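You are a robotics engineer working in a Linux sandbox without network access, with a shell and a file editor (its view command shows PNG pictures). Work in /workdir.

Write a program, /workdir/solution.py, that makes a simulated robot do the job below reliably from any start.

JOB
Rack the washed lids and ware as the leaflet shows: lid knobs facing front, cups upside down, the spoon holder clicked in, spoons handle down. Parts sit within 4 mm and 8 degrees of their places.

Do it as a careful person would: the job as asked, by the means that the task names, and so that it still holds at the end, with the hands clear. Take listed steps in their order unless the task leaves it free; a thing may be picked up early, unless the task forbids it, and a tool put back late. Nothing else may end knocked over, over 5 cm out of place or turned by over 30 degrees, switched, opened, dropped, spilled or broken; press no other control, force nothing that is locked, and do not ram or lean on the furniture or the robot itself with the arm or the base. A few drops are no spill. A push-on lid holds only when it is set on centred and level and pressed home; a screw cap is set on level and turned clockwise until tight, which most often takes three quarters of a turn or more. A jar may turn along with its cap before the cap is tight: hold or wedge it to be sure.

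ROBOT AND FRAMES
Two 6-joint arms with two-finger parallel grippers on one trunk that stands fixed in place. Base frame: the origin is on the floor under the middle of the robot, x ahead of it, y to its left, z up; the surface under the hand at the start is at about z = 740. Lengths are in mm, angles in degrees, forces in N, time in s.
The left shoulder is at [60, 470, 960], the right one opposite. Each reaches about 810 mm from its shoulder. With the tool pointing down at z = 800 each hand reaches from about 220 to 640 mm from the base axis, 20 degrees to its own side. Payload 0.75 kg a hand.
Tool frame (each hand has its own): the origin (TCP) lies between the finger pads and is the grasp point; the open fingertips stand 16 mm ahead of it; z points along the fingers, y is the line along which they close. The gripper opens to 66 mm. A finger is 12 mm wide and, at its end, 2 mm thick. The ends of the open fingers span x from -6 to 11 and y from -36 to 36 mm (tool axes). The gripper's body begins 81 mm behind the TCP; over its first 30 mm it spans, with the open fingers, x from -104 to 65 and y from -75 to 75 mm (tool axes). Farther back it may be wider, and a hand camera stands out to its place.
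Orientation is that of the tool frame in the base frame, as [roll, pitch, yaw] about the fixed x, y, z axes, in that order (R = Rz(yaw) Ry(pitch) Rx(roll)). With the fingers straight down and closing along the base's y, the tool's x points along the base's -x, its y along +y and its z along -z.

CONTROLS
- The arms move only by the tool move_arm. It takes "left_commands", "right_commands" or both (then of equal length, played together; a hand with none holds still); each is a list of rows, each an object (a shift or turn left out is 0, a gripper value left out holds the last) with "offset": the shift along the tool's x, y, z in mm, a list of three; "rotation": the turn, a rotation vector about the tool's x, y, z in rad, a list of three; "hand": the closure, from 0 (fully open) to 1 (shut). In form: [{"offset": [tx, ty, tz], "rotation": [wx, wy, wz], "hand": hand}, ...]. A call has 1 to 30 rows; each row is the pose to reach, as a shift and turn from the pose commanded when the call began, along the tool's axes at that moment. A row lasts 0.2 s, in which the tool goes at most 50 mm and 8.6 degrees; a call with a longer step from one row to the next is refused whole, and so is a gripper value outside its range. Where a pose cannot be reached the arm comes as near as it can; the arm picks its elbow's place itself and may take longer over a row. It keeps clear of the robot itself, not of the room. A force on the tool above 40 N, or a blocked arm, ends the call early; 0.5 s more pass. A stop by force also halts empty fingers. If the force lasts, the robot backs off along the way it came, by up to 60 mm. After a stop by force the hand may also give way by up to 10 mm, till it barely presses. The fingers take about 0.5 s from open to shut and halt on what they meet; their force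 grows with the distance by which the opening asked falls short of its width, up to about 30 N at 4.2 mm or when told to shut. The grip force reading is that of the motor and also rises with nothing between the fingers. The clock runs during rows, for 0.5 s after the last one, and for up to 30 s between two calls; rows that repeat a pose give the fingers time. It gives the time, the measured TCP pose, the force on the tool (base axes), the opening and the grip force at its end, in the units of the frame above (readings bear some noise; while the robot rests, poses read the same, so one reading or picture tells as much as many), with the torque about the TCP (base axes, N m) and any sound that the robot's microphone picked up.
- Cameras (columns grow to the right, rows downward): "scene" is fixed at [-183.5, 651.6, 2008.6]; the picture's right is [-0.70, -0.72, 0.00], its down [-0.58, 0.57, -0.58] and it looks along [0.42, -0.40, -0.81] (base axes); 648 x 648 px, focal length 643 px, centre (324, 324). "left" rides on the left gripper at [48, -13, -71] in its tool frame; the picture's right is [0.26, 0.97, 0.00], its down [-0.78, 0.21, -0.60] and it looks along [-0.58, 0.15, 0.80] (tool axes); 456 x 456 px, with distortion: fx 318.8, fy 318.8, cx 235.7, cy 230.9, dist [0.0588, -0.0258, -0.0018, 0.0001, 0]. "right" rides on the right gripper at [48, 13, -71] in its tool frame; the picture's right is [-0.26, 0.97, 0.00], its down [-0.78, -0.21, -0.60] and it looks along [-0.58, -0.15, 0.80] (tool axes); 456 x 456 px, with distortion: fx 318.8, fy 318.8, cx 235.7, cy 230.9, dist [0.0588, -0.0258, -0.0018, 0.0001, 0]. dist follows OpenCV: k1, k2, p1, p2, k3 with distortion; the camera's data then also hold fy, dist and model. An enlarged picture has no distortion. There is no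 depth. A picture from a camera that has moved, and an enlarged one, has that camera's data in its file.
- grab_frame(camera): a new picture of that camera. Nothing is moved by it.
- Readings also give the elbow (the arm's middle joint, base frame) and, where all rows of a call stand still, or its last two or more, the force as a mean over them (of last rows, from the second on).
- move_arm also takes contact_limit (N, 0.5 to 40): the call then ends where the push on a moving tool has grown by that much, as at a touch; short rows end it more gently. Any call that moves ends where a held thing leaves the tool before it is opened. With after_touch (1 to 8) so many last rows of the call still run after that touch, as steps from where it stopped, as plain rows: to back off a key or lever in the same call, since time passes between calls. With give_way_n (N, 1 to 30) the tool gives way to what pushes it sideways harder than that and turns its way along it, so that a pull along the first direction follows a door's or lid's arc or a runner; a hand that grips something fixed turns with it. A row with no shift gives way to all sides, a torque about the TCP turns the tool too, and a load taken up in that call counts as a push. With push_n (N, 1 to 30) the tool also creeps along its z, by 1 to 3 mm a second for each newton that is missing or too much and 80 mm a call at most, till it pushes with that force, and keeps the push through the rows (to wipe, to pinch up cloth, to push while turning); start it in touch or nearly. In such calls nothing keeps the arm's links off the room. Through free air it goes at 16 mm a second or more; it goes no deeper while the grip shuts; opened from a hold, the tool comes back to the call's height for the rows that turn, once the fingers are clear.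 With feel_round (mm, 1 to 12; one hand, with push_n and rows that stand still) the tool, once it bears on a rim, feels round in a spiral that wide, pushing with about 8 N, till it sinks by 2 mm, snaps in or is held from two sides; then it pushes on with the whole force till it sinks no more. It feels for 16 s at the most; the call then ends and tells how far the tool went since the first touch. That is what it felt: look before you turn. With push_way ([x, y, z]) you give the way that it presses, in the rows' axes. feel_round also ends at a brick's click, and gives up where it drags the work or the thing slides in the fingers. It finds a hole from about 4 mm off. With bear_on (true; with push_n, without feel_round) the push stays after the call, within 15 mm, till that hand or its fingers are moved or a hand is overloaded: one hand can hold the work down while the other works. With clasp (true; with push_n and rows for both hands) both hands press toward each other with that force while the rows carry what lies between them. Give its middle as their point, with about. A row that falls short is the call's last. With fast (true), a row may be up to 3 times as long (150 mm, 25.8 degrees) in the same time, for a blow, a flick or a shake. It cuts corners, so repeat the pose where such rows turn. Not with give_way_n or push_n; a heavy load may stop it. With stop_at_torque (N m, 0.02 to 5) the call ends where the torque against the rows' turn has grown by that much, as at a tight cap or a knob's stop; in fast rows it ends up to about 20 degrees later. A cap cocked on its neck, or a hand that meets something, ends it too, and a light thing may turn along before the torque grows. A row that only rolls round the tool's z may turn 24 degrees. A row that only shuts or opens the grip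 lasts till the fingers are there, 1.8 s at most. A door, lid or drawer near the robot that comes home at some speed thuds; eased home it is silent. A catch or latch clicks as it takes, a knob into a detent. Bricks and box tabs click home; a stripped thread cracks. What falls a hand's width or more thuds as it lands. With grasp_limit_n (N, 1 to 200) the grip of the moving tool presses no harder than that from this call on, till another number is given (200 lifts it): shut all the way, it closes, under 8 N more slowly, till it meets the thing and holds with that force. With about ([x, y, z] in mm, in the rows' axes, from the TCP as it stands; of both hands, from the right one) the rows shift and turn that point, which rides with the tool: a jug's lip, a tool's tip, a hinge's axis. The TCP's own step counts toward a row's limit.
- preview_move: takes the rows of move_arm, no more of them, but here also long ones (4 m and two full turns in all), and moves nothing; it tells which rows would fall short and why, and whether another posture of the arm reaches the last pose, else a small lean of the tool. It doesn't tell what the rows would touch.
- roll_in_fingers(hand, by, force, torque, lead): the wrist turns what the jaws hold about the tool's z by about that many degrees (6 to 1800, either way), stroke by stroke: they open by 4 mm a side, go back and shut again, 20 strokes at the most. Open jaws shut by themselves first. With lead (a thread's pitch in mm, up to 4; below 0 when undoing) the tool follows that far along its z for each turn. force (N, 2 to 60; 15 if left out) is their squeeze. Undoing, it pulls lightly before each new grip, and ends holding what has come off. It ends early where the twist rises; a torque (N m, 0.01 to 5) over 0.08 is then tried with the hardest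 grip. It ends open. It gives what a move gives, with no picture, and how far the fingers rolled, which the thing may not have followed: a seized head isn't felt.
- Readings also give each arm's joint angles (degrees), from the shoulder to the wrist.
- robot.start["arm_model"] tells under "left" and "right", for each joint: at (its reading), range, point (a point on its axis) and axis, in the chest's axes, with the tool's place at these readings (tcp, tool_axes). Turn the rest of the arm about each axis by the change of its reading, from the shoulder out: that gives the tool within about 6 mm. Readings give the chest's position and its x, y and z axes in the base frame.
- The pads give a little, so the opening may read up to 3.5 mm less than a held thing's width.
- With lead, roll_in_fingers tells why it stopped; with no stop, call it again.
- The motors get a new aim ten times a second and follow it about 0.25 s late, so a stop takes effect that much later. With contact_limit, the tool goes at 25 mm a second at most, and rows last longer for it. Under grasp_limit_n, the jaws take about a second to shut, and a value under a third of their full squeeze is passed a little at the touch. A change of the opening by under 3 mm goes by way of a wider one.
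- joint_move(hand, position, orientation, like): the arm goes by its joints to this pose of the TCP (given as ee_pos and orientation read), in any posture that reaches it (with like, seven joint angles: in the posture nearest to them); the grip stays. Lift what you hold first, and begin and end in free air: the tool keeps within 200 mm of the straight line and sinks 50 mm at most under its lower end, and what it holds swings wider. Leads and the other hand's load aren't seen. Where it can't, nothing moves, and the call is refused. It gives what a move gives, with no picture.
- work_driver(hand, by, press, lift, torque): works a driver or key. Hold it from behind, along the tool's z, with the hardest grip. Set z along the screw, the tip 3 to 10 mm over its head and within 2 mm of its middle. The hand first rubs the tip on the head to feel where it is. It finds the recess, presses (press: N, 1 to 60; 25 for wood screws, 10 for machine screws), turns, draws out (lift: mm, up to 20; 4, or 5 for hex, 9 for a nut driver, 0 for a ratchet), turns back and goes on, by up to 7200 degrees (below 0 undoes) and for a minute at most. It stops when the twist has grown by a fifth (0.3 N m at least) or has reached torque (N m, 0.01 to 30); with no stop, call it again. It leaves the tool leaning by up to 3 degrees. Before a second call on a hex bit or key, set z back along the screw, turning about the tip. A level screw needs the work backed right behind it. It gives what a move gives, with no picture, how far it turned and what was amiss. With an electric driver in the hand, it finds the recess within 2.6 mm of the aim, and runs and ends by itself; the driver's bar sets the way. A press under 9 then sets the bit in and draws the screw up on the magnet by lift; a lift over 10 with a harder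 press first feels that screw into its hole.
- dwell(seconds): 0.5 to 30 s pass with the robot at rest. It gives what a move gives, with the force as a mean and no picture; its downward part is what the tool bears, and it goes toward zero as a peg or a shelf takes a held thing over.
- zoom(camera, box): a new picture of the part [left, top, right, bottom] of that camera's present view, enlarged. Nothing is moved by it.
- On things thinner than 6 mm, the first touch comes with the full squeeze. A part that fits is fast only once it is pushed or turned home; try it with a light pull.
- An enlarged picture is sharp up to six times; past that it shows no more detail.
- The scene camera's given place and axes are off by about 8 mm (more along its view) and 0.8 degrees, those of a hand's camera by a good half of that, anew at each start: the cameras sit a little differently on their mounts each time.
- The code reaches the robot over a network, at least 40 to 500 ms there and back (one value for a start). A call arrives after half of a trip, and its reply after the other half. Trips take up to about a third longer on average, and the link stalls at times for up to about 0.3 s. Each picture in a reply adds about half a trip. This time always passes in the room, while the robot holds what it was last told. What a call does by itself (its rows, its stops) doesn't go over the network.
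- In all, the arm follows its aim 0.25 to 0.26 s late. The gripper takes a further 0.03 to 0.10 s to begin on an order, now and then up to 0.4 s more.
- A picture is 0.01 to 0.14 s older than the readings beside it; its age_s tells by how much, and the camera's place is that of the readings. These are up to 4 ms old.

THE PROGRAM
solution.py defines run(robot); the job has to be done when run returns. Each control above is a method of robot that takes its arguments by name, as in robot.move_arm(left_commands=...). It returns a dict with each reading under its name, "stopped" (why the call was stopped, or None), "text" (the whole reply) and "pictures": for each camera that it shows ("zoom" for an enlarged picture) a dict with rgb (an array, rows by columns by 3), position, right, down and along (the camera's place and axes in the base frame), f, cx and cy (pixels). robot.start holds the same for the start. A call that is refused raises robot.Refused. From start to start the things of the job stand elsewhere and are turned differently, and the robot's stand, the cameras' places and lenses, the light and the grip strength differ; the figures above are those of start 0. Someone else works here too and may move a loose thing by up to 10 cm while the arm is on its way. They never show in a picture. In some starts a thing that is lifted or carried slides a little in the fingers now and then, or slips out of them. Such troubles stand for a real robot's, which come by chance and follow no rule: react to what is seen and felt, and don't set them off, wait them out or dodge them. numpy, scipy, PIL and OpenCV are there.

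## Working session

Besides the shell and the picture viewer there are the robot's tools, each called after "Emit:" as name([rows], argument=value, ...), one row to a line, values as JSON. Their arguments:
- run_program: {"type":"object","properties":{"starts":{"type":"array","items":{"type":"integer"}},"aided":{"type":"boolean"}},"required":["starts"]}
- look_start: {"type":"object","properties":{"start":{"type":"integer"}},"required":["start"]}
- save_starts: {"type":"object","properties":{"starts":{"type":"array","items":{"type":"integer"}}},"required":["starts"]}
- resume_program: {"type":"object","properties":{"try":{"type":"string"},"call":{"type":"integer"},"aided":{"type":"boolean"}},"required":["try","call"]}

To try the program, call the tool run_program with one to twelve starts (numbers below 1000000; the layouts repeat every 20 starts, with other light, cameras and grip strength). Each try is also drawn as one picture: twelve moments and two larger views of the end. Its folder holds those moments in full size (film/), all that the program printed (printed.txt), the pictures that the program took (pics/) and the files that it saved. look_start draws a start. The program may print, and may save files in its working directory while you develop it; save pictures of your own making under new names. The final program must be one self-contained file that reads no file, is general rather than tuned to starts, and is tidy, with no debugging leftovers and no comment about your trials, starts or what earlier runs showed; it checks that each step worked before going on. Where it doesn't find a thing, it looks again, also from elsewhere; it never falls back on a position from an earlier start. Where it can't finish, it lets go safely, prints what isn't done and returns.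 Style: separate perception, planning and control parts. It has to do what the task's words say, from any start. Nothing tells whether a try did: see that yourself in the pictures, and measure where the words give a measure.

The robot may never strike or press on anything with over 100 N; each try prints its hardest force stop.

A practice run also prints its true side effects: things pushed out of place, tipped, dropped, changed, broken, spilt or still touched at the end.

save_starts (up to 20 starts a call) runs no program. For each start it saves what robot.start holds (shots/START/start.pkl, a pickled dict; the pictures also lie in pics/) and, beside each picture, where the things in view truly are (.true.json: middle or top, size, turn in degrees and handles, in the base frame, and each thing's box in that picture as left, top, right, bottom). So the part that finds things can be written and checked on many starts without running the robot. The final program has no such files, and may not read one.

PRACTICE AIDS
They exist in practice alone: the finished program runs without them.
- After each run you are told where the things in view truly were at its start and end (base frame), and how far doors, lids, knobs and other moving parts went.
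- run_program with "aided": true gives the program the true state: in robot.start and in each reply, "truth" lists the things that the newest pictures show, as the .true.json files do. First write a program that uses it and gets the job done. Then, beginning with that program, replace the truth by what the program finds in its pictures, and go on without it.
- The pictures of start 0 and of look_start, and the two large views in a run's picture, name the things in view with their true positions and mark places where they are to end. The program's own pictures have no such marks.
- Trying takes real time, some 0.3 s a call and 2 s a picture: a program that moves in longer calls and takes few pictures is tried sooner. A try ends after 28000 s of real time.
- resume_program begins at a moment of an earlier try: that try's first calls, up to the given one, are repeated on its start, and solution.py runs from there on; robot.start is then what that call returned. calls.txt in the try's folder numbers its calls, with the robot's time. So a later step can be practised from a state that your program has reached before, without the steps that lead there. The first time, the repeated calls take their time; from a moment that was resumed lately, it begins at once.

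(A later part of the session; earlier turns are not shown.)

Emit:
run_program(starts=[0], aided=true)

```text
start 0: the program ran to its end; ended at 13 s after 18 calls; force stops 0; side effects: none; picture: runs/003_start0/film.png
truly, at the start (base frame, mm): draining rack middle [464.0, 62.0, 786.0], turned -89.0 degrees; side plate middle [603.0, -280.0, 752.0], turned -91.0 degrees; large pot lid middle [578.0, 380.0, 771.0], turned -89.0 degrees; medium pot lid middle [390.0, 367.0, 770.0], turned -89.0 degrees; small pot lid middle [377.0, 534.0, 769.0], turned -89.0 degrees; tea tumbler middle [751.0, 474.0, 782.0], turned -30.0 degrees; tea tumbler middle [551.0, 563.0, 786.0], turned -89.0 degrees; tea tumbler middle [482.0, 506.0, 786.0], turned -89.0 degrees; chutney bowl middle [434.0, -424.0, 761.0], turned -33.0 degrees; chutney bowl middle [442.0, -543.0, 757.0], turned 129.0 degrees; dessert spoon middle [367.0, -262.0, 754.0], turned -91.0 degrees; dessert spoon middle [410.0, -263.0, 754.0], turned -91.0 degrees; dessert spoon middle [453.0, -264.0, 754.0], turned -91.0 degrees; dessert spoon middle [496.0, -265.0, 754.0], turned -91.0 degrees; spoon holder middle [603.0, -446.0, 777.0], turned -1.0 degrees; orange tray middle [515.0, -344.0, 747.0], turned -91.0 degrees
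truly, at the end (base frame, mm): draining rack middle [464.0, 62.0, 786.0], turned -89.0 degrees; side plate middle [603.0, -280.0, 752.0], turned -91.0 degrees; large pot lid middle [578.0, 380.0, 771.0], turned -89.0 degrees; medium pot lid middle [390.0, 367.0, 770.0], turned -89.0 degrees; small pot lid middle [377.0, 534.0, 769.0], turned -89.0 degrees; tea tumbler middle [751.0, 474.0, 782.0], turned -30.0 degrees; tea tumbler middle [551.0, 563.0, 786.0], turned -89.0 degrees; tea tumbler middle [482.0, 506.0, 786.0], turned -89.0 degrees; chutney bowl middle [434.0, -424.0, 761.0], turned -33.0 degrees; chutney bowl middle [442.0, -543.0, 757.0], turned 129.0 degrees; dessert spoon middle [367.0, -262.0, 754.0], turned -91.0 degrees; dessert spoon middle [410.0, -263.0, 754.0], turned -91.0 degrees; dessert spoon middle [453.0, -264.0, 754.0], turned -91.0 degrees; dessert spoon middle [496.0, -265.0, 754.0], turned -91.0 degrees; spoon holder middle [603.0, -446.0, 777.0], turned -1.0 degrees; red tray middle [488.0, 446.0, 745.0], turned -89.0 degrees
0, 960.0]
chest axes: [[1.0, 0.0, 0.0], [0.0, 1.0, 0.0], [0.0, 0.0, 1.0]]
dict_keys([])
time: 4.7
left_ee_pos: [301.0, 449.9, 1046.9]
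left_orientation: [-179.6, -0.5, -180.0]
left_ft_force: [7.8, 0.1, 4.3]
left_moment: [0.09, 0.27, -0.01]
left_width: 65.9
left_gripper_force: 0.0
left_joint angles: [4.4, -21.8, 0.0, 114.5, 0.5, 87.8, 4.4]
left_elbow: [4.0, 474.0, 1261.0]
right_ee_pos: [301.3, -448.7, 1046.6]
right_orientation: [179.4, 0.1, 179.9]
right_ft_force: [8.4, 0.8, 2.7]
right_moment: [-0.09, -0.35, 0.03]
right_width: 65.9
right_gripper_force: 0.1
right_joint angles: [4.6, -22.1, 0.0, 114.8, 0.6, 87.3, 4.6]
right_elbow: [3.2, -474.9, 1260.0]
right joints allow a turn about the tool's z of: [170.0, -180.0]
chest position: [-0.2, 0.0, 960.0]
chest axes: [[1.0, 0.0, 0.0], [0.0, 1.0, 0.0], [0.0, 0.0, 1.0]]
taken
3.09 times; it has an f, cx and cy of its own {'zoom': {'position': array([-183.5,  651.6, 2008.6]), 'right': array([-0.6967, -0.7174,  0.    ]), 'down': array([-0.5843,  0.5675, -0.5801]), 'along': array([ 0.4162, -0.4041, -0.8145]), 'f': 1985.3, 'cx': 598.6, 'cy': 629.5, 'age_s': 0.014, 'rgb': (648, 648, 3)}}
2.95 times; it has an f, cx and cy of its own {'zoom': {'position': array([-183.5,  651.6, 2008.6]), 'right': array([-0.6967, -0.7174,  0.    ]), 'down': array([-0.5843,  0.5675, -0.5801]), 'along': array([ 0.4162, -0.4041, -0.8145]), 'f': 1895.0, 'cx': 365.2, 'cy': 350.5, 'age_s': 0.022, 'rgb': (648, 648, 3)}}
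time: 9.7
left_ee_pos: [300.7, 449.7, 1046.8]
left_orientation: [-179.5, -0.5, -180.0]
left_ft_force: [6.0, -0.3, 1.6]
left_moment: [0.09, 0.22, 0.0]
left_width: 65.9
left_gripper_force: 0.0
left_joint angles: [4.4, -21.9, 0.0, 114.6, 0.5, 87.8, 4.4]
left_elbow: [4.0, 474.0, 1261.0]
right_ee_pos: [400.5, 39.5, 999.3]
right_orientation: [-179.7, 29.7, -179.7]
right_ft_force: [-8.6, -19.5, -4.8]
right_moment: [0.21, 0.0, 0.13]
right_width: 65.9
right_gripper_force: 0.1
right_joint angles: [64.6, 52.7, 0.0, 22.1, -26.6, 91.5, 60.4]
right_elbow: [178.0, -222.2, 1093.9]
right joints allow a turn about the tool's z of: [110.0, -230.0]
chest position: [-0.2, 0.0, 960.0]
chest axes: [[1.0, 0.0, 0.0], [0.0, 1.0, 0.0], [0.0, 0.0, 1.0]]
3.56 times; it has an f, cx and cy of its own {'zoom': {'position': array([ 323.3,   52.3, 1038. ]), 'right': array([0.2201, 0.9674, 0.1258]), 'down': array([ 0.3756, -0.203 ,  0.9043]), 'along': array([ 0.9002, -0.1518, -0.408 ]), 'f': 1135.2, 'cx': -183.0, 'cy': -200.8, 'age_s': 0.033, 'rgb': (456, 456, 3)}}
```

```bash
cd /workdir; ls runs/003_start0 runs/003_start0/*/; cat runs/003_start0/calls.txt; cat > dev/mont.py <<'E'
import sys
from PIL import Image, ImageDraw
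out=sys.argv[1]; nc=int(sys.argv[2]); fs=sys.argv[3:]
import os
S=int(os.environ.get('S',0))
ims=[Image.open(f).convert('RGB') for f in fs]
if S: ims=[i.resize((S,int(S*i.height/i.width)),Image.LANCZOS) for i in ims]
w=max(i.width for i in ims); h=max(i.height for i in ims)
W=Image.new('RGB',(w*nc,h*((len(ims)+nc-1)//nc)))
for k,i in enumerate(ims):
    ImageDraw.Draw(i).text((2,2),'/'.join(fs[k].split('/')[-3::2]),fill=(255,255,0))
    W.paste(i,(w*(k%nc),h*(k//nc)))
W.save(out)
E
cd runs/003_start0/pics; python3 /workdir/dev/mont.py /tmp/a.png 2 $(ls *zoom*.png | head -4);  python3 /workdir/dev/mont.py /tmp/b.png 3 $(ls *zoom*.png | tail -9)
```

```text
runs/003_start0:
calls.txt
film
film.png
pics
printed.txt
solution.py

runs/003_start0/film/:
00_0s.png
01_0s.png
02_5s.png
03_5s.png
04_5s.png
05_5s.png
06_10s.png
07_10s.png
08_10s.png
09_10s.png
10_13s.png
11_13s.png

runs/003_start0/pics/:
000_left.json
000_left.png
000_right.json
000_right.png
000_scene.json
000_scene.png
003_scene.json
003_scene.png
004_zoom.json
004_zoom.png
005_zoom.json
005_zoom.png
006_zoom.json
006_zoom.png
007_zoom.json
007_zoom.png
009_right.json
009_right.png
011_zoom.json
011_zoom.png
012_zoom.json
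012_zoom.png
013_zoom.json
013_zoom.png
014_zoom.json
014_zoom.png
015_zoom.json
015_zoom.png
016_zoom.json
016_zoom.png
017_zoom.json
017_zoom.png
018_zoom.json
018_zoom.png
019_zoom.json
019_zoom.png
1 2.2 s move_arm
2 4.7 s move_arm
3 4.9 s grab_frame
4 5.3 s zoom
5 5.6 s zoom
6 5.9 s zoom
7 6.2 s zoom
8 9.7 s move_arm
9 10.0 s grab_frame
10 10.3 s zoom
11 10.6 s zoom
12 10.9 s zoom
13 11.2 s zoom
14 11.5 s zoom
15 11.8 s zoom
16 12.1 s zoom
17 12.4 s zoom
18 12.7 s zoom
```

View /tmp/a.png

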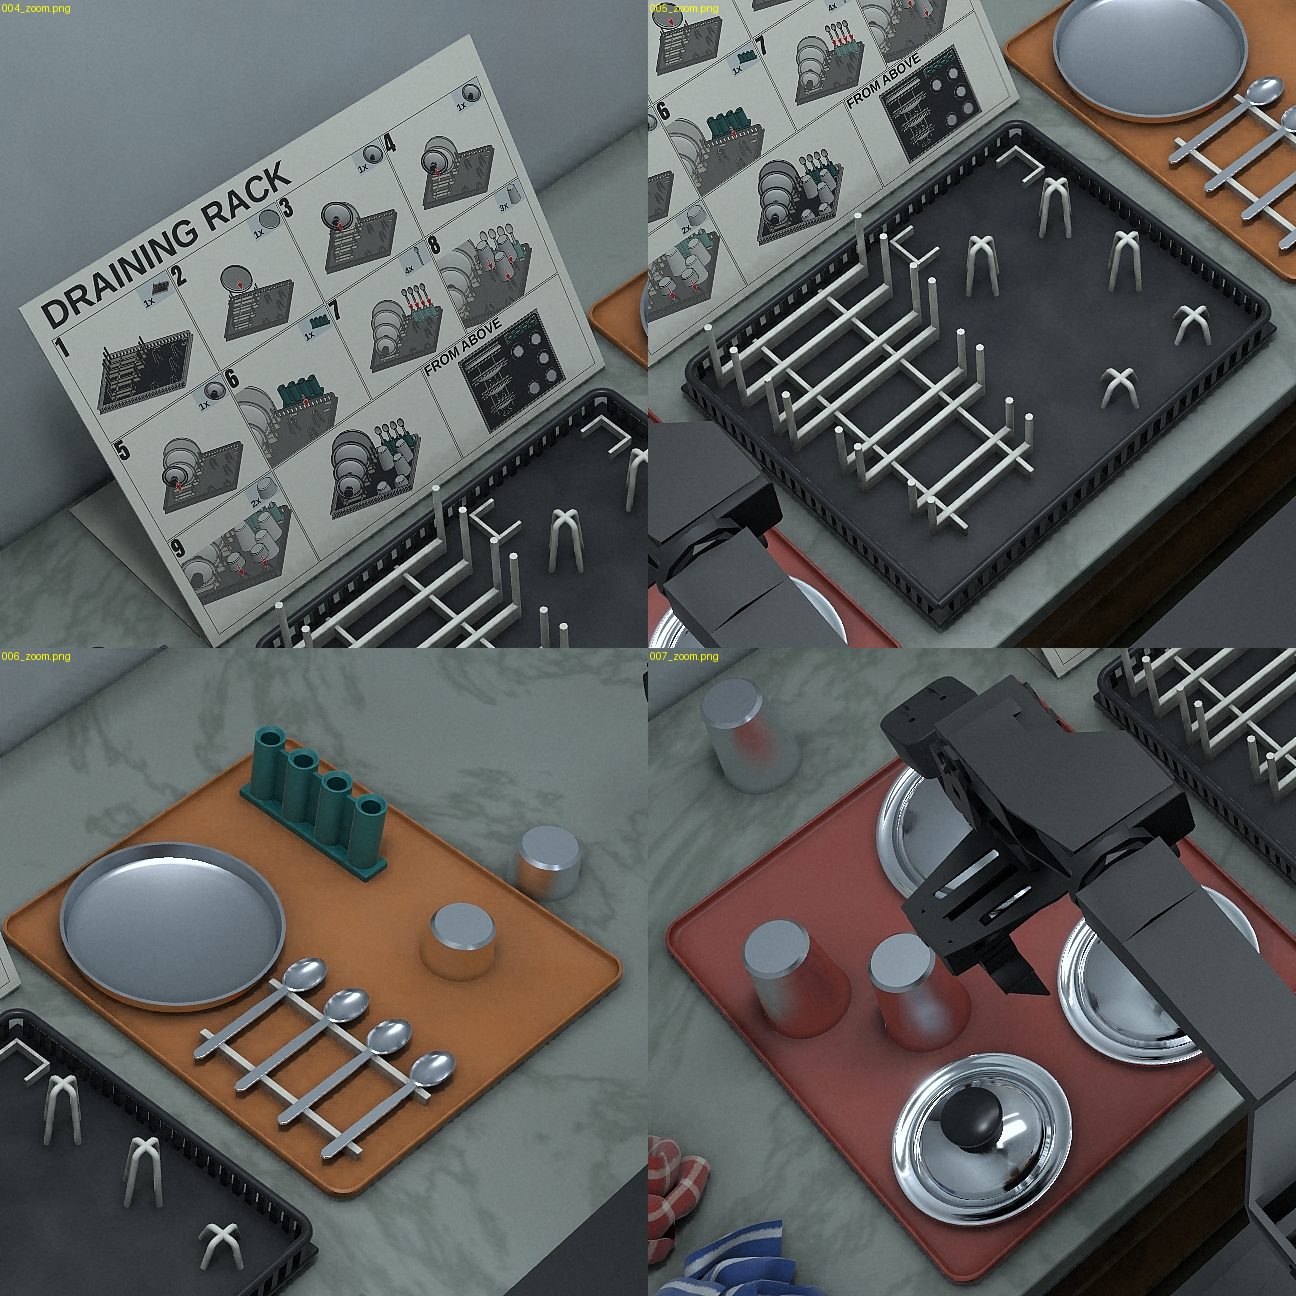

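View /tmp/b.png

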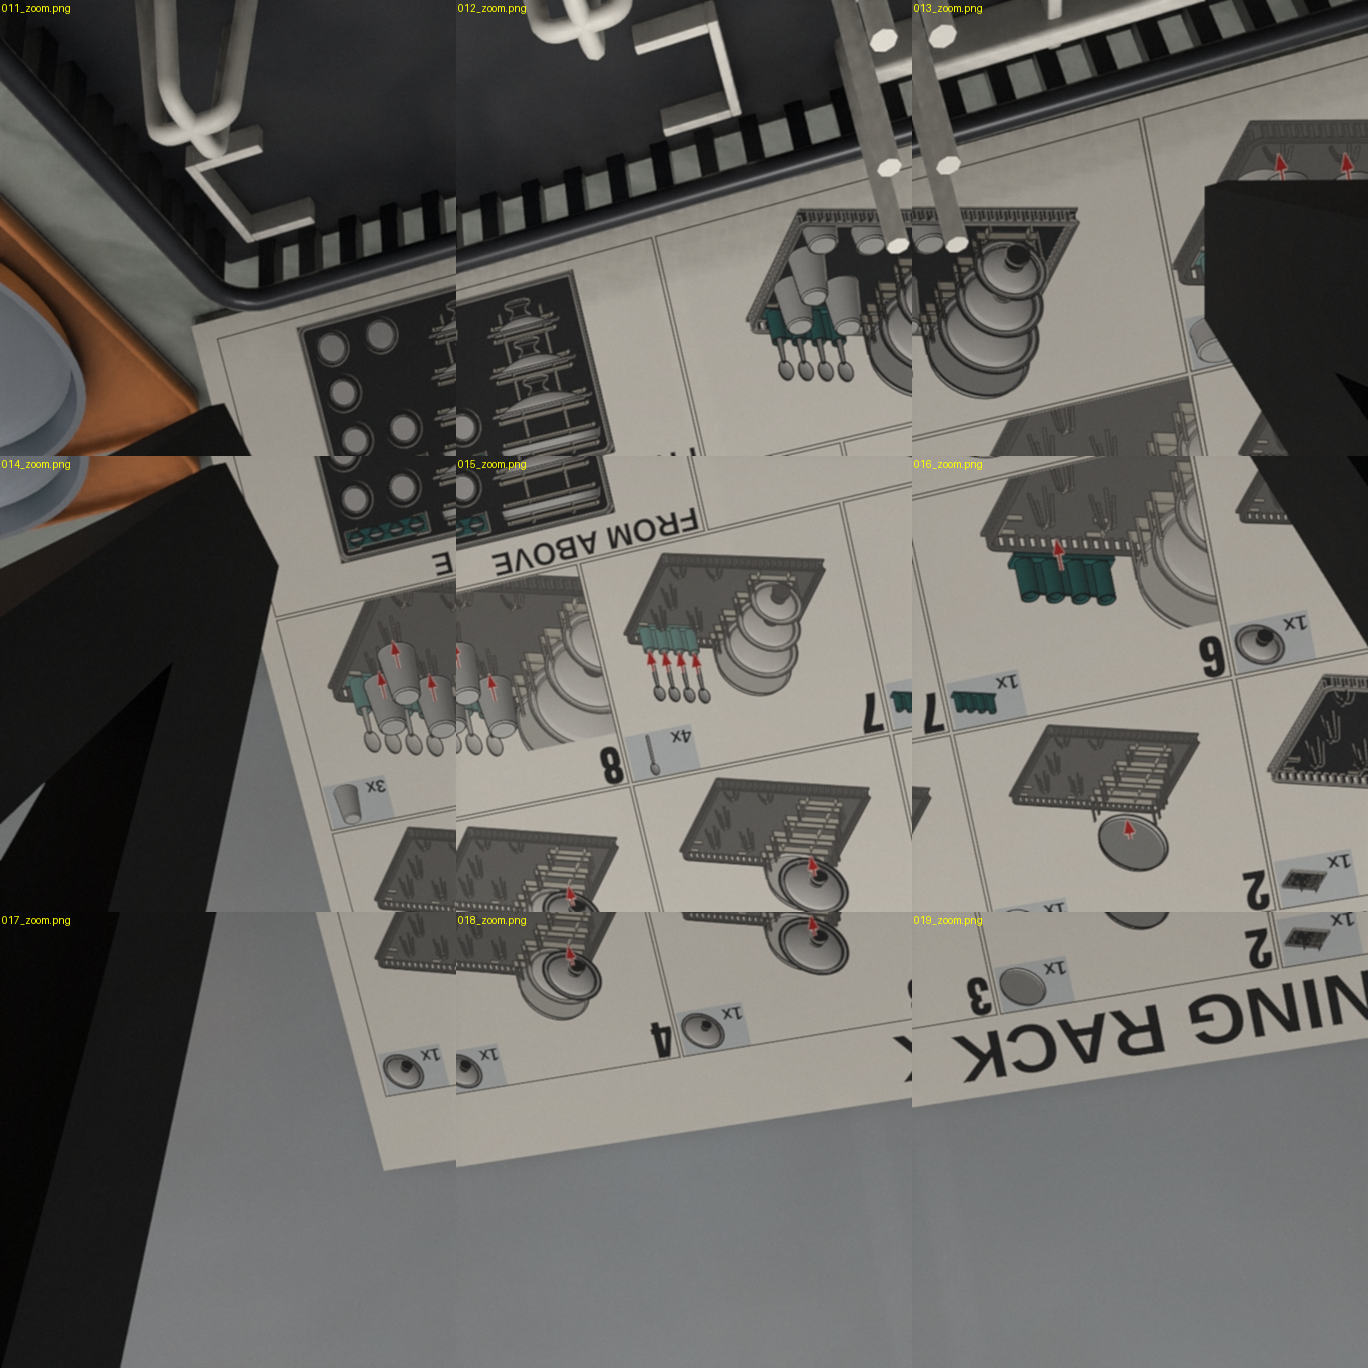

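View /workdir/runs/003_start0/film.png

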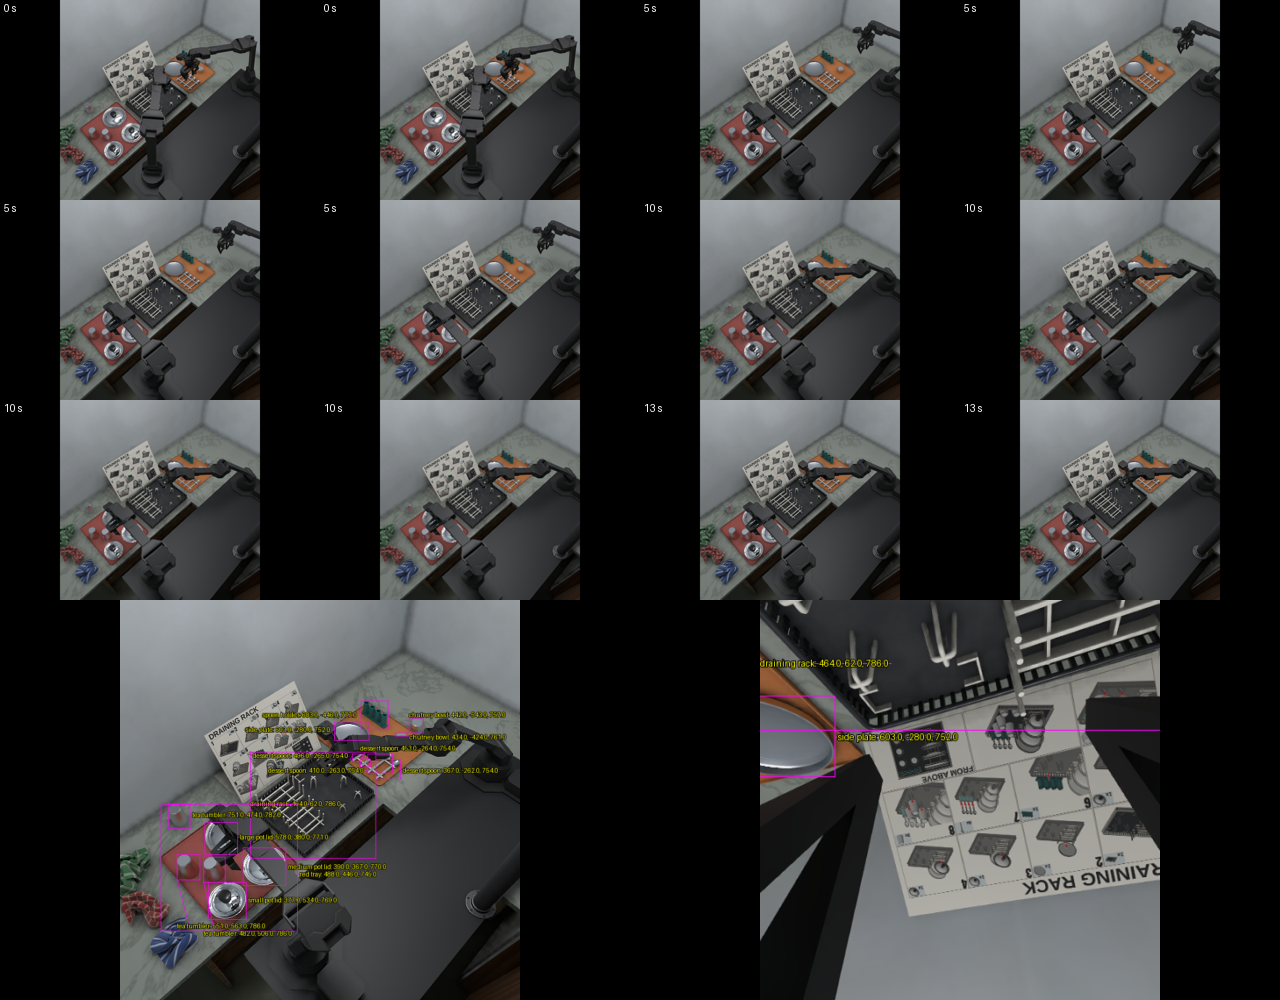

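```bash
cd /workdir; cat > dev/base0.py <<'E'
import numpy as np, math, time
from scipy.spatial.transform import Rotation as Rot
def R_of(rpy): return Rot.from_euler('xyz', rpy, degrees=True).as_matrix()
DOWN=np.diag([-1.,1,-1])
def Rz(a): return Rot.from_euler('z',a,degrees=True).as_matrix()
def Ry(a): return Rot.from_euler('y',a,degrees=True).as_matrix()
def Rx(a): return Rot.from_euler('x',a,degrees=True).as_matrix()
import pickle
LOG=[]
class Arm:
    def __init__(s,robot,side):
        s.robot=robot; s.side=side
        s.p=np.array(robot.start[side+'_ee_pos'],float); s.R=R_of(robot.start[side+'_orientation'])
        s.last=robot.start
    def go(s,p,R,hand=None,step=40,**kw):
        p=np.array(p,float)
        while True:
            d=s.R.T@(p-s.p); w=Rot.from_matrix(s.R.T@R).as_rotvec()
            n=max(1,math.ceil(np.linalg.norm(d)/step),math.ceil(np.degrees(np.linalg.norm(w))/8))
            m=min(n,30)
            rows=[dict(offset=(d*(i+1)/n).tolist(),rotation=(w*(i+1)/n).tolist()) for i in range(m)]
            if m<29: rows+= [dict(rows[-1])]*2
            if hand is not None:
                for r in rows: r['hand']=hand
            r=s.robot.move_arm(**{s.side+'_commands':rows},**kw)
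            s.p=s.p+s.R@(d*m/n); s.R=s.R@Rot.from_rotvec(w*m/n).as_matrix()
            s.last=r
            if m==n or r['stopped']: return r
    def look(s,target,dist,az,el,hand=None):
        """camera at dist from target, looking with azimuth az and elevation el (down)"""
        sg=1 if s.side=='left' else -1
        c=np.array([48,-13*sg,-71.]); al=np.array([-.58,.15*sg,.8]); al/=np.linalg.norm(al)
        R=Rz(az)@Ry(-(54-el))@DOWN
        p=np.array(target)-R@(c+al*dist)
        return s.go(p,R,hand)
def snap(robot,arm,tag,box=None):
    cam=arm if isinstance(arm,str) else arm.side
    r=robot.grab_frame(camera=cam) if box is None else robot.zoom(camera=cam,box=box)
    pic=list(r['pictures'].values())[0]
    LOG.append(dict(tag=tag,cam=cam,pic=pic,state=None if isinstance(arm,str) else {k:v for k,v in arm.last.items() if k!='pictures'},truth=r.get('truth')))
    return pic
def proj(pic,P):
    d=np.array(P,float)-pic['position']; z=d@pic['along']
    return np.array([pic['cx']+pic['f']*(d@pic['right'])/z,pic['cy']+pic['f']*(d@pic['down'])/z])
def zoom_at(robot,arm,tag,pic,P,half):
    u=proj(pic,P); n=pic['rgb'].shape[0]
    u=np.clip(u,half,n-half)
    return snap(robot,arm,tag,[int(u[0]-half),int(u[1]-half),int(u[0]+half),int(u[1]+half)])
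def dump(name):
    pickle.dump(LOG,open(name,'wb'))
E
cat dev/base0.py > solution.py; cat >> solution.py <<'E'
def run(robot):
    t0=time.time()
    print(robot.start['truth'][:2])
    L=Arm(robot,'left'); Rr=Arm(robot,'right')
    L.go([300,450,1050],DOWN)
    Rr.go([420,-10,930],Rz(25)@Ry(-15)@DOWN)
    p=snap(robot,Rr,'leaf')
    for P in ([640,-25,785],[640,85,785],[665,40,860],[665,135,860],[690,135,940],[665,-50,860]):
        zoom_at(robot,Rr,'leafz',p,P,62)
    for tg,d,az,el in [([464,62,770],400,20,65),([464,62,770],380,50,50),([464,62,770],400,70,35),([500,-20,770],260,20,60),([500,-20,770],260,80,50),([575,-40,750],230,30,70),([480,130,780],300,60,55)]:
        r=Rr.look(tg,d,az,el); print(r['right_ee_pos'],r['right_joint angles'],r['stopped'])
        p=snap(robot,Rr,'rack')
        zoom_at(robot,Rr,'rackz',p,tg,120)
    for tg,d,az,el in [([603,-446,777],220,0,70),([603,-446,777],220,50,45),([603,-280,750],280,20,50),([430,-262,754],260,10,70),([430,-262,754],230,60,35),([434,-424,761],200,0,35)]:
        r=Rr.look(tg,d,az,el); print(r['right_ee_pos'],r['right_joint angles'],r['stopped'])
        p=snap(robot,Rr,'rt')
        zoom_at(robot,Rr,'rtz',p,tg,100)
    Rr.go([350,-450,1050],Ry(-45)@DOWN)
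    snap(robot,Rr,'open'); Rr.go(Rr.p,Rr.R,hand=1); Rr.go(Rr.p,Rr.R,hand=1); snap(robot,Rr,'shut'); Rr.go(Rr.p,Rr.R,hand=0)
    for tg,d,az,el in [([464,62,770],400,-20,65),([464,62,770],380,-50,50),([464,62,770],400,-75,35),([480,160,780],300,-20,60),([480,160,780],300,-85,45),([480,160,780],280,0,35),
        ([578,380,771],280,0,60),([578,380,771],270,-20,25),([390,367,771],250,0,50),([482,506,786],250,0,35)]:
        r=L.look(tg,d,az,el); print(r['left_ee_pos'],r['left_joint angles'],r['stopped'])
        p=snap(robot,L,'rack')
        zoom_at(robot,L,'rackz',p,tg,120)
    dump('log.pkl'); print(time.time()-t0)
E
```

```text
(no output)
```

Emit:
run_program(starts=[0], aided=true)

```text
start 0: the program ran to its end; ended at 83 s after 84 calls; force stops 1, the hardest at 41 N; side effects: none; picture: runs/004_start0/film.png
truly, at the start (base frame, mm): draining rack middle [464.0, 62.0, 786.0], turned -89.0 degrees; side plate middle [603.0, -280.0, 752.0], turned -91.0 degrees; large pot lid middle [578.0, 380.0, 771.0], turned -89.0 degrees; medium pot lid middle [390.0, 367.0, 770.0], turned -89.0 degrees; small pot lid middle [377.0, 534.0, 769.0], turned -89.0 degrees; tea tumbler middle [751.0, 474.0, 782.0], turned -30.0 degrees; tea tumbler middle [551.0, 563.0, 786.0], turned -89.0 degrees; tea tumbler middle [482.0, 506.0, 786.0], turned -89.0 degrees; chutney bowl middle [434.0, -424.0, 761.0], turned -33.0 degrees; chutney bowl middle [442.0, -543.0, 757.0], turned 129.0 degrees; dessert spoon middle [367.0, -262.0, 754.0], turned -91.0 degrees; dessert spoon middle [410.0, -263.0, 754.0], turned -91.0 degrees; dessert spoon middle [453.0, -264.0, 754.0], turned -91.0 degrees; dessert spoon middle [496.0, -265.0, 754.0], turned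 -91.0 degrees; spoon holder middle [603.0, -446.0, 777.0], turned -1.0 degrees; orange tray middle [515.0, -344.0, 747.0], turned -91.0 degrees
truly, at the end (base frame, mm): draining rack middle [464.0, 62.0, 786.0], turned -89.0 degrees; side plate middle [600.0, -305.0, 752.0], turned -93.0 degrees; large pot lid middle [578.0, 380.0, 771.0], turned -89.0 degrees; medium pot lid middle [390.0, 367.0, 770.0], turned -89.0 degrees; small pot lid middle [377.0, 534.0, 769.0], turned -89.0 degrees; tea tumbler middle [751.0, 474.0, 782.0], turned -30.0 degrees; tea tumbler middle [551.0, 563.0, 786.0], turned -89.0 degrees; tea tumbler middle [482.0, 506.0, 786.0], turned -89.0 degrees; chutney bowl middle [434.0, -424.0, 761.0], turned -33.0 degrees; chutney bowl middle [442.0, -543.0, 757.0], turned 129.0 degrees; dessert spoon middle [367.0, -262.0, 754.0], turned -91.0 degrees; dessert spoon middle [410.0, -263.0, 754.0], turned -91.0 degrees; dessert spoon middle [507.0, -276.0, 755.0], turned -112.0 degrees; dessert spoon middle [516.0, -273.0, 752.0], turned -102.0 degrees; spoon holder middle [603.0, -446.0, 777.0], turned -1.0 degrees; red tray middle [488.0, 446.0, 745.0], turned -89.0 degrees
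[{'name': 'draining rack', 'centre': [464.0, 62.0, 786.0], 'size': [380.0, 300.0, 93.0], 'yaw': -89.0, 'tilt': 0, 'foot_top_z': [740.0, 833.0]}, {'name': 'side plate', 'centre': [603.0, -280.0, 752.0], 'size': [176.0, 176.0, 16.0], 'yaw': -91.0, 'tilt': 0, 'foot_top_z': [744.0, 760.0]}]
[383.3, 15.2, 970.7] [57.3, 54.6, 0.0, 19.0, -3.1, 101.8, 33.0] None
[393.9, -91.9, 893.8] [51.4, 23.2, 0.0, 92.4, -9.9, 47.1, 3.8] None
[433.6, -192.2, 849.3] [32.1, 18.0, 0.0, 115.9, 33.9, 19.1, -72.5] None
[508.2, -53.0, 861.8] [44.0, 55.0, 0.0, 39.8, -3.5, 75.7, 21.5] None
[561.1, -147.3, 832.4] [32.5, 45.3, 0.0, 65.4, 1.0, 51.8, -51.3] None
[589.0, -112.7, 851.7] [34.9, 68.8, 0.0, 14.6, -2.7, 85.3, -27.0] None
[417.7, -125.0, 856.9] [44.3, 22.7, 0.0, 102.8, -1.7, 30.2, -46.8] None
[680.6, -314.6, 852.0] [11.4, 68.5, 0.0, 15.6, 8.6, 84.4, -41.4] None
[719.8, -350.6, 837.5] [4.0, 69.6, 0.0, 19.9, 22.7, 71.6, -83.0] None
[554.3, -205.0, 834.7] [25.6, 35.8, 0.0, 84.7, 12.2, 37.0, -35.4] None
[438.7, -225.8, 819.1] [32.7, 27.9, 0.0, 98.8, 0.3, 48.5, -9.8] None
[505.3, -268.7, 779.4] [14.0, 33.9, 0.0, 107.5, 64.8, 29.0, -129.2] stopped in row 9 (right hand): the force on the tool passed its limit at 41 N (the readings are from after the stop); the commanded pose is now the measured one
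[522.0, -305.7, 771.6] [14.9, 32.5, 0.0, 116.3, 121.4, 13.6, -130.8] None
[325.3, 62.7, 1048.7] [54.5, 37.0, 0.0, 37.3, 6.5, 114.7, 36.6] None
[310.7, 175.6, 983.1] [49.5, 5.0, 0.0, 98.7, 0.2, 73.5, -0.5] None
[353.1, 294.7, 940.3] [22.2, -5.1, 0.0, 121.7, 18.7, 53.9, -62.6] None
[366.0, 167.7, 960.2] [43.5, 19.5, 0.0, 82.9, 2.4, 83.2, 22.8] None
[434.5, 306.7, 920.4] [19.4, 12.6, 0.0, 101.4, 9.5, 63.5, -69.4] None
[318.9, 131.9, 886.5] [60.2, 15.0, 0.0, 107.0, -21.5, 50.3, 72.7] None
[481.4, 350.1, 932.1] [15.0, 22.5, 0.0, 83.7, 1.9, 79.5, 14.7] None
[412.7, 406.5, 838.7] [6.0, 4.9, 0.0, 138.0, 38.8, 12.1, -50.4] None
[282.0, 344.5, 886.1] [30.8, -10.2, 0.0, 137.2, -2.2, 50.3, 31.8] None
[348.2, 477.8, 874.4] [-2.5, -10.8, 0.0, 143.3, 3.0, 28.7, -4.9] None
106.70641613006592
```

```bash
cd /workdir; ls runs/004_start0; cat > dev/logm.py <<'E'
import sys,pickle,numpy as np
from PIL import Image, ImageDraw
# usage: logm.py log out ncols idx...
L=pickle.load(open(sys.argv[1],'rb')); nc=int(sys.argv[3])
import os
S=int(os.environ.get('S',0)); ROT=int(os.environ.get('ROT',1))
idx=[]
for a in sys.argv[4:]:
    if '-' in a: u,v=a.split('-'); idx+=list(range(int(u),int(v)+1))
    else: idx.append(int(a))
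ims=[]
for i in idx:
    im=Image.fromarray(np.asarray(L[i]['pic']['rgb'],np.uint8))
    if ROT and L[i]['cam']!='scene': im=im.rotate(180)
    if S: im=im.resize((S,S),Image.LANCZOS)
    ImageDraw.Draw(im).text((2,2),f"{i} {L[i]['tag']}",fill=(255,255,0)); ims.append(im)
w=max(i.width for i in ims); h=max(i.height for i in ims)
W=Image.new('RGB',(w*nc,h*((len(ims)+nc-1)//nc)))
for k,i in enumerate(ims): W.paste(i,(w*(k%nc),h*(k//nc)))
W.save(sys.argv[2])
E
S=600 python3 dev/logm.py runs/004_start0/log.pkl /tmp/a.png 3 1-6; python3 dev/logm.py runs/004_start0/log.pkl /tmp/b.png 4 7-22
```

```text
calls.txt
film
film.png
log.pkl
pics
printed.txt
solution.py
```

View /tmp/a.png

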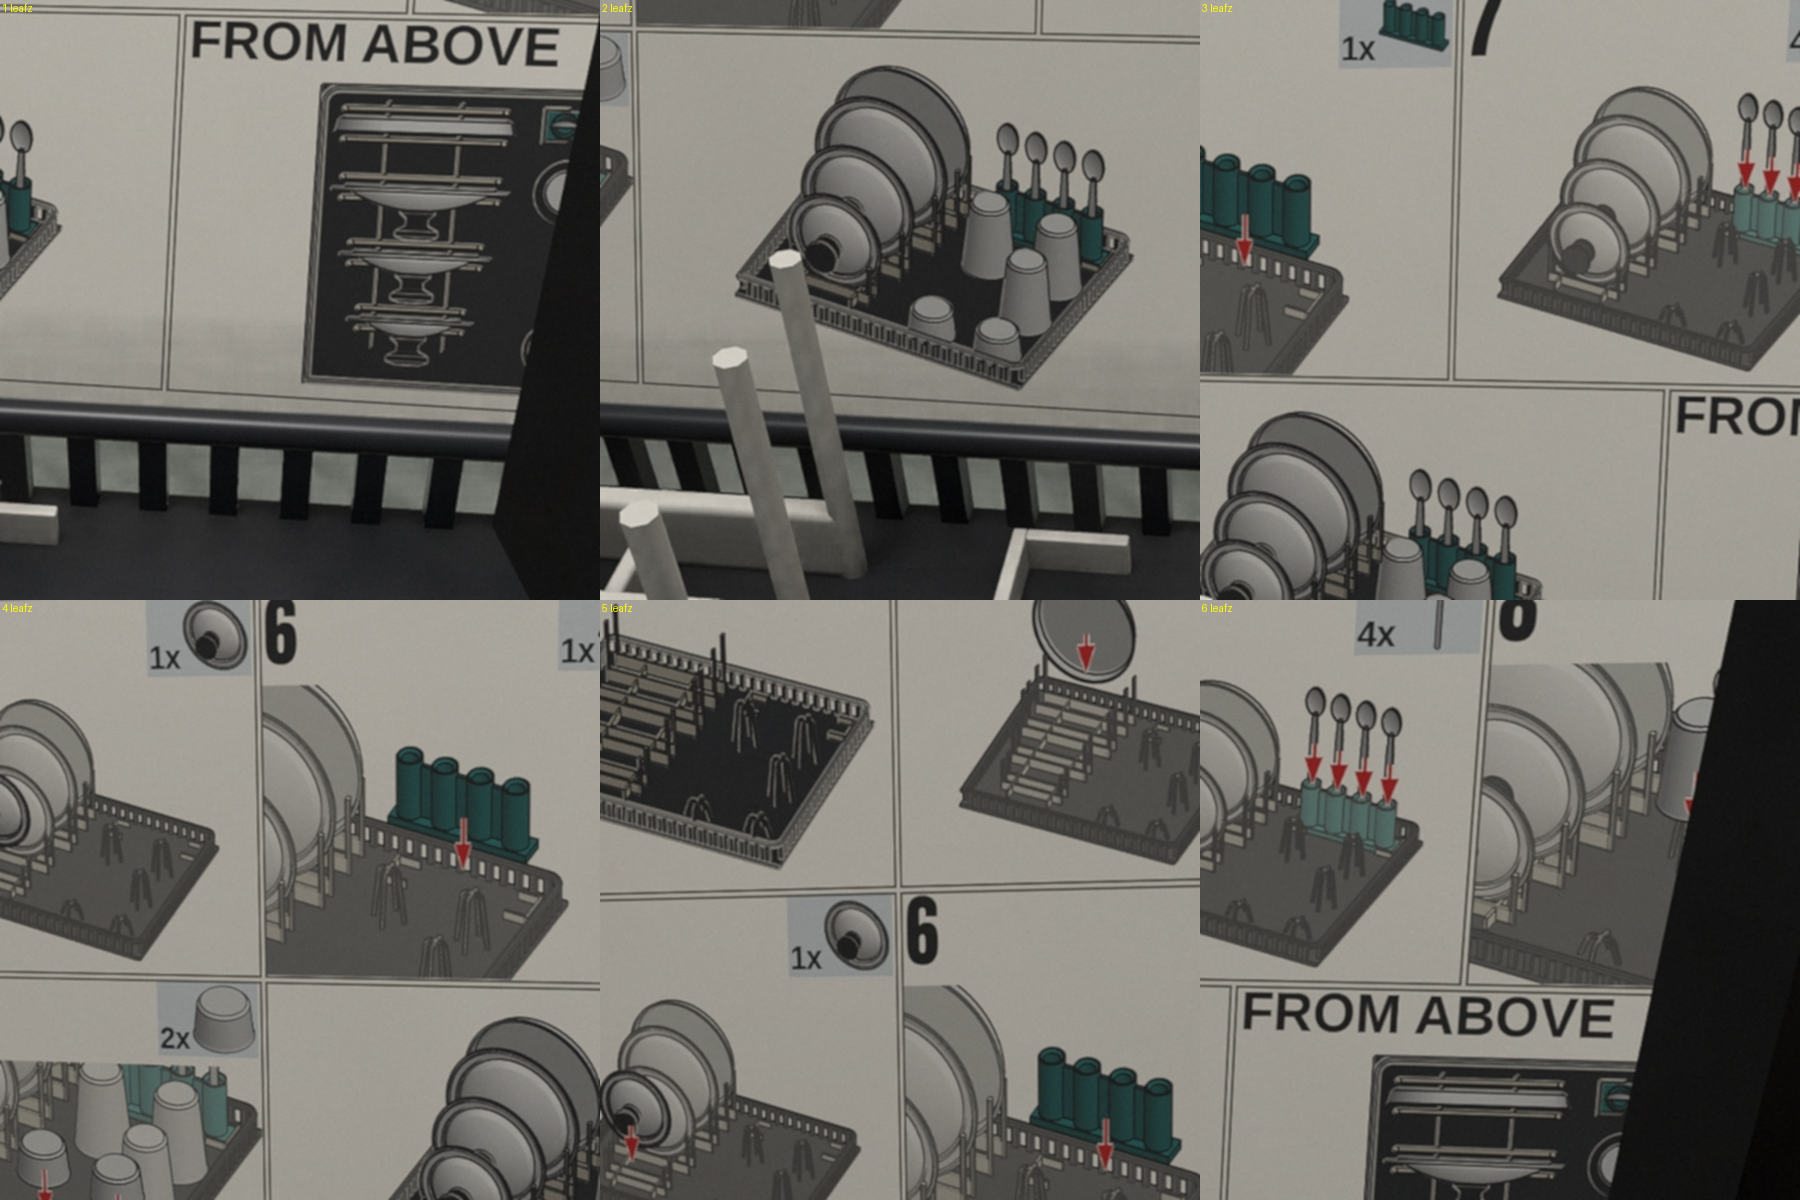

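View /tmp/b.png

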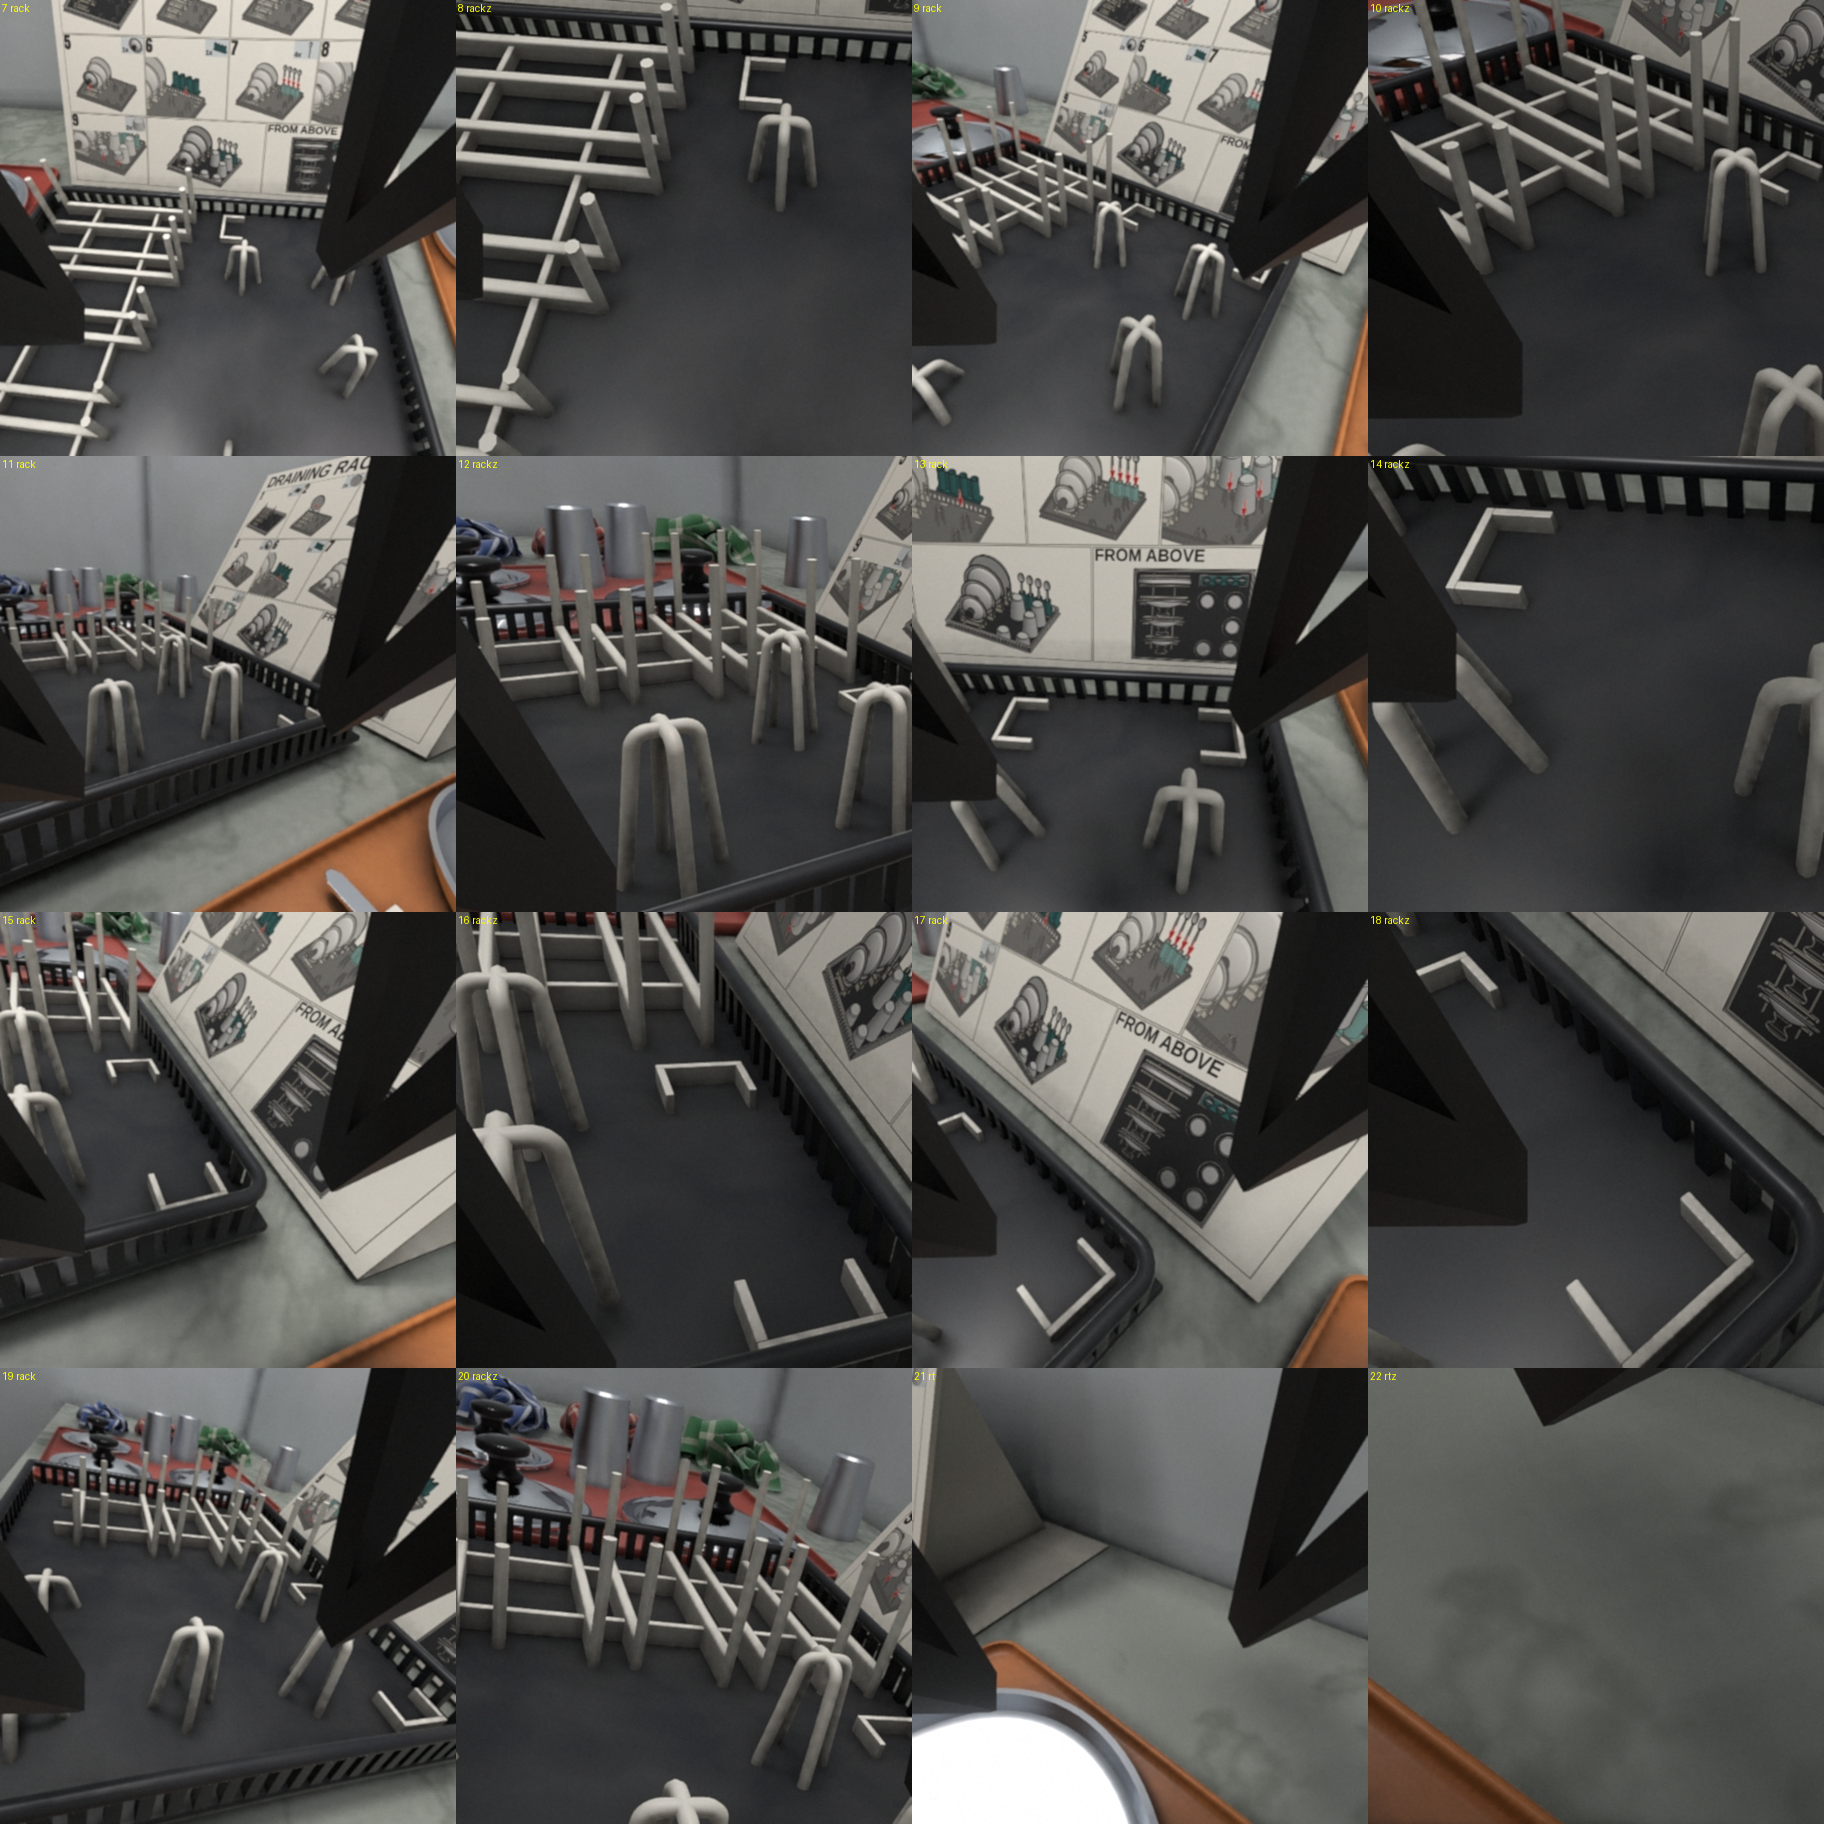

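```bash
cd /workdir; python3 dev/logm.py runs/004_start0/log.pkl /tmp/a.png 4 25-30 33 34 ; python3 dev/logm.py runs/004_start0/log.pkl /tmp/b.png 4 35 37 39 41-44 46-54; python3 - <<'E'
import pickle
L=pickle.load(open('/workdir/runs/004_start0/log.pkl','rb'))
for i in (7,13,17,21): print(i,L[i]['state']['text'][-330:],'\n')
E
```

```text
7 ]
right_elbow: [211.0, -235.0, 1084.9]
right hand out of reach, approached as far as the arm can: row 2 (row 2: the arm is stretched; short by 6.0 mm and 1.0 degrees)
right joints allow a turn about the tool's z of: [140.0, -200.0]
chest position: [-0.2, 0.0, 960.0]
chest axes: [[1.0, 0.0, 0.0], [0.0, 1.0, 0.0], [0.0, 0.0, 1.0]] 

13 ent: [0.19, -0.34, 0.05]
right_width: 65.9
right_gripper_force: 0.2
right_joint angles: [44.0, 55.0, 0.0, 39.8, -3.5, 75.7, 21.5]
right_elbow: [261.1, -276.0, 1082.9]
right joints allow a turn about the tool's z of: [150.0, -190.0]
chest position: [-0.2, 0.0, 960.0]
chest axes: [[1.0, 0.0, 0.0], [0.0, 1.0, 0.0], [0.0, 0.0, 1.0]] 

17  -298.2, 1013.2]
right hand out of reach, approached as far as the arm can: row 4 (row 4: joint 2 at its end (1 is at the shoulder); short by 17.0 mm and 8.0 degrees)
right joints allow a turn about the tool's z of: [200.0, -140.0]
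chest position: [-0.2, 0.0, 960.0]
chest axes: [[1.0, 0.0, 0.0], [0.0, 1.0, 0.0], [0.0, 0.0, 1.0]] 

21  -411.1, 1015.2]
right hand out of reach, approached as far as the arm can: row 9 (row 9: joint 2 at its end (1 is at the shoulder); short by 13.0 mm and 2.0 degrees)
right joints allow a turn about the tool's z of: [210.0, -130.0]
chest position: [-0.2, 0.0, 960.0]
chest axes: [[1.0, 0.0, 0.0], [0.0, 1.0, 0.0], [0.0, 0.0, 1.0]] 
```

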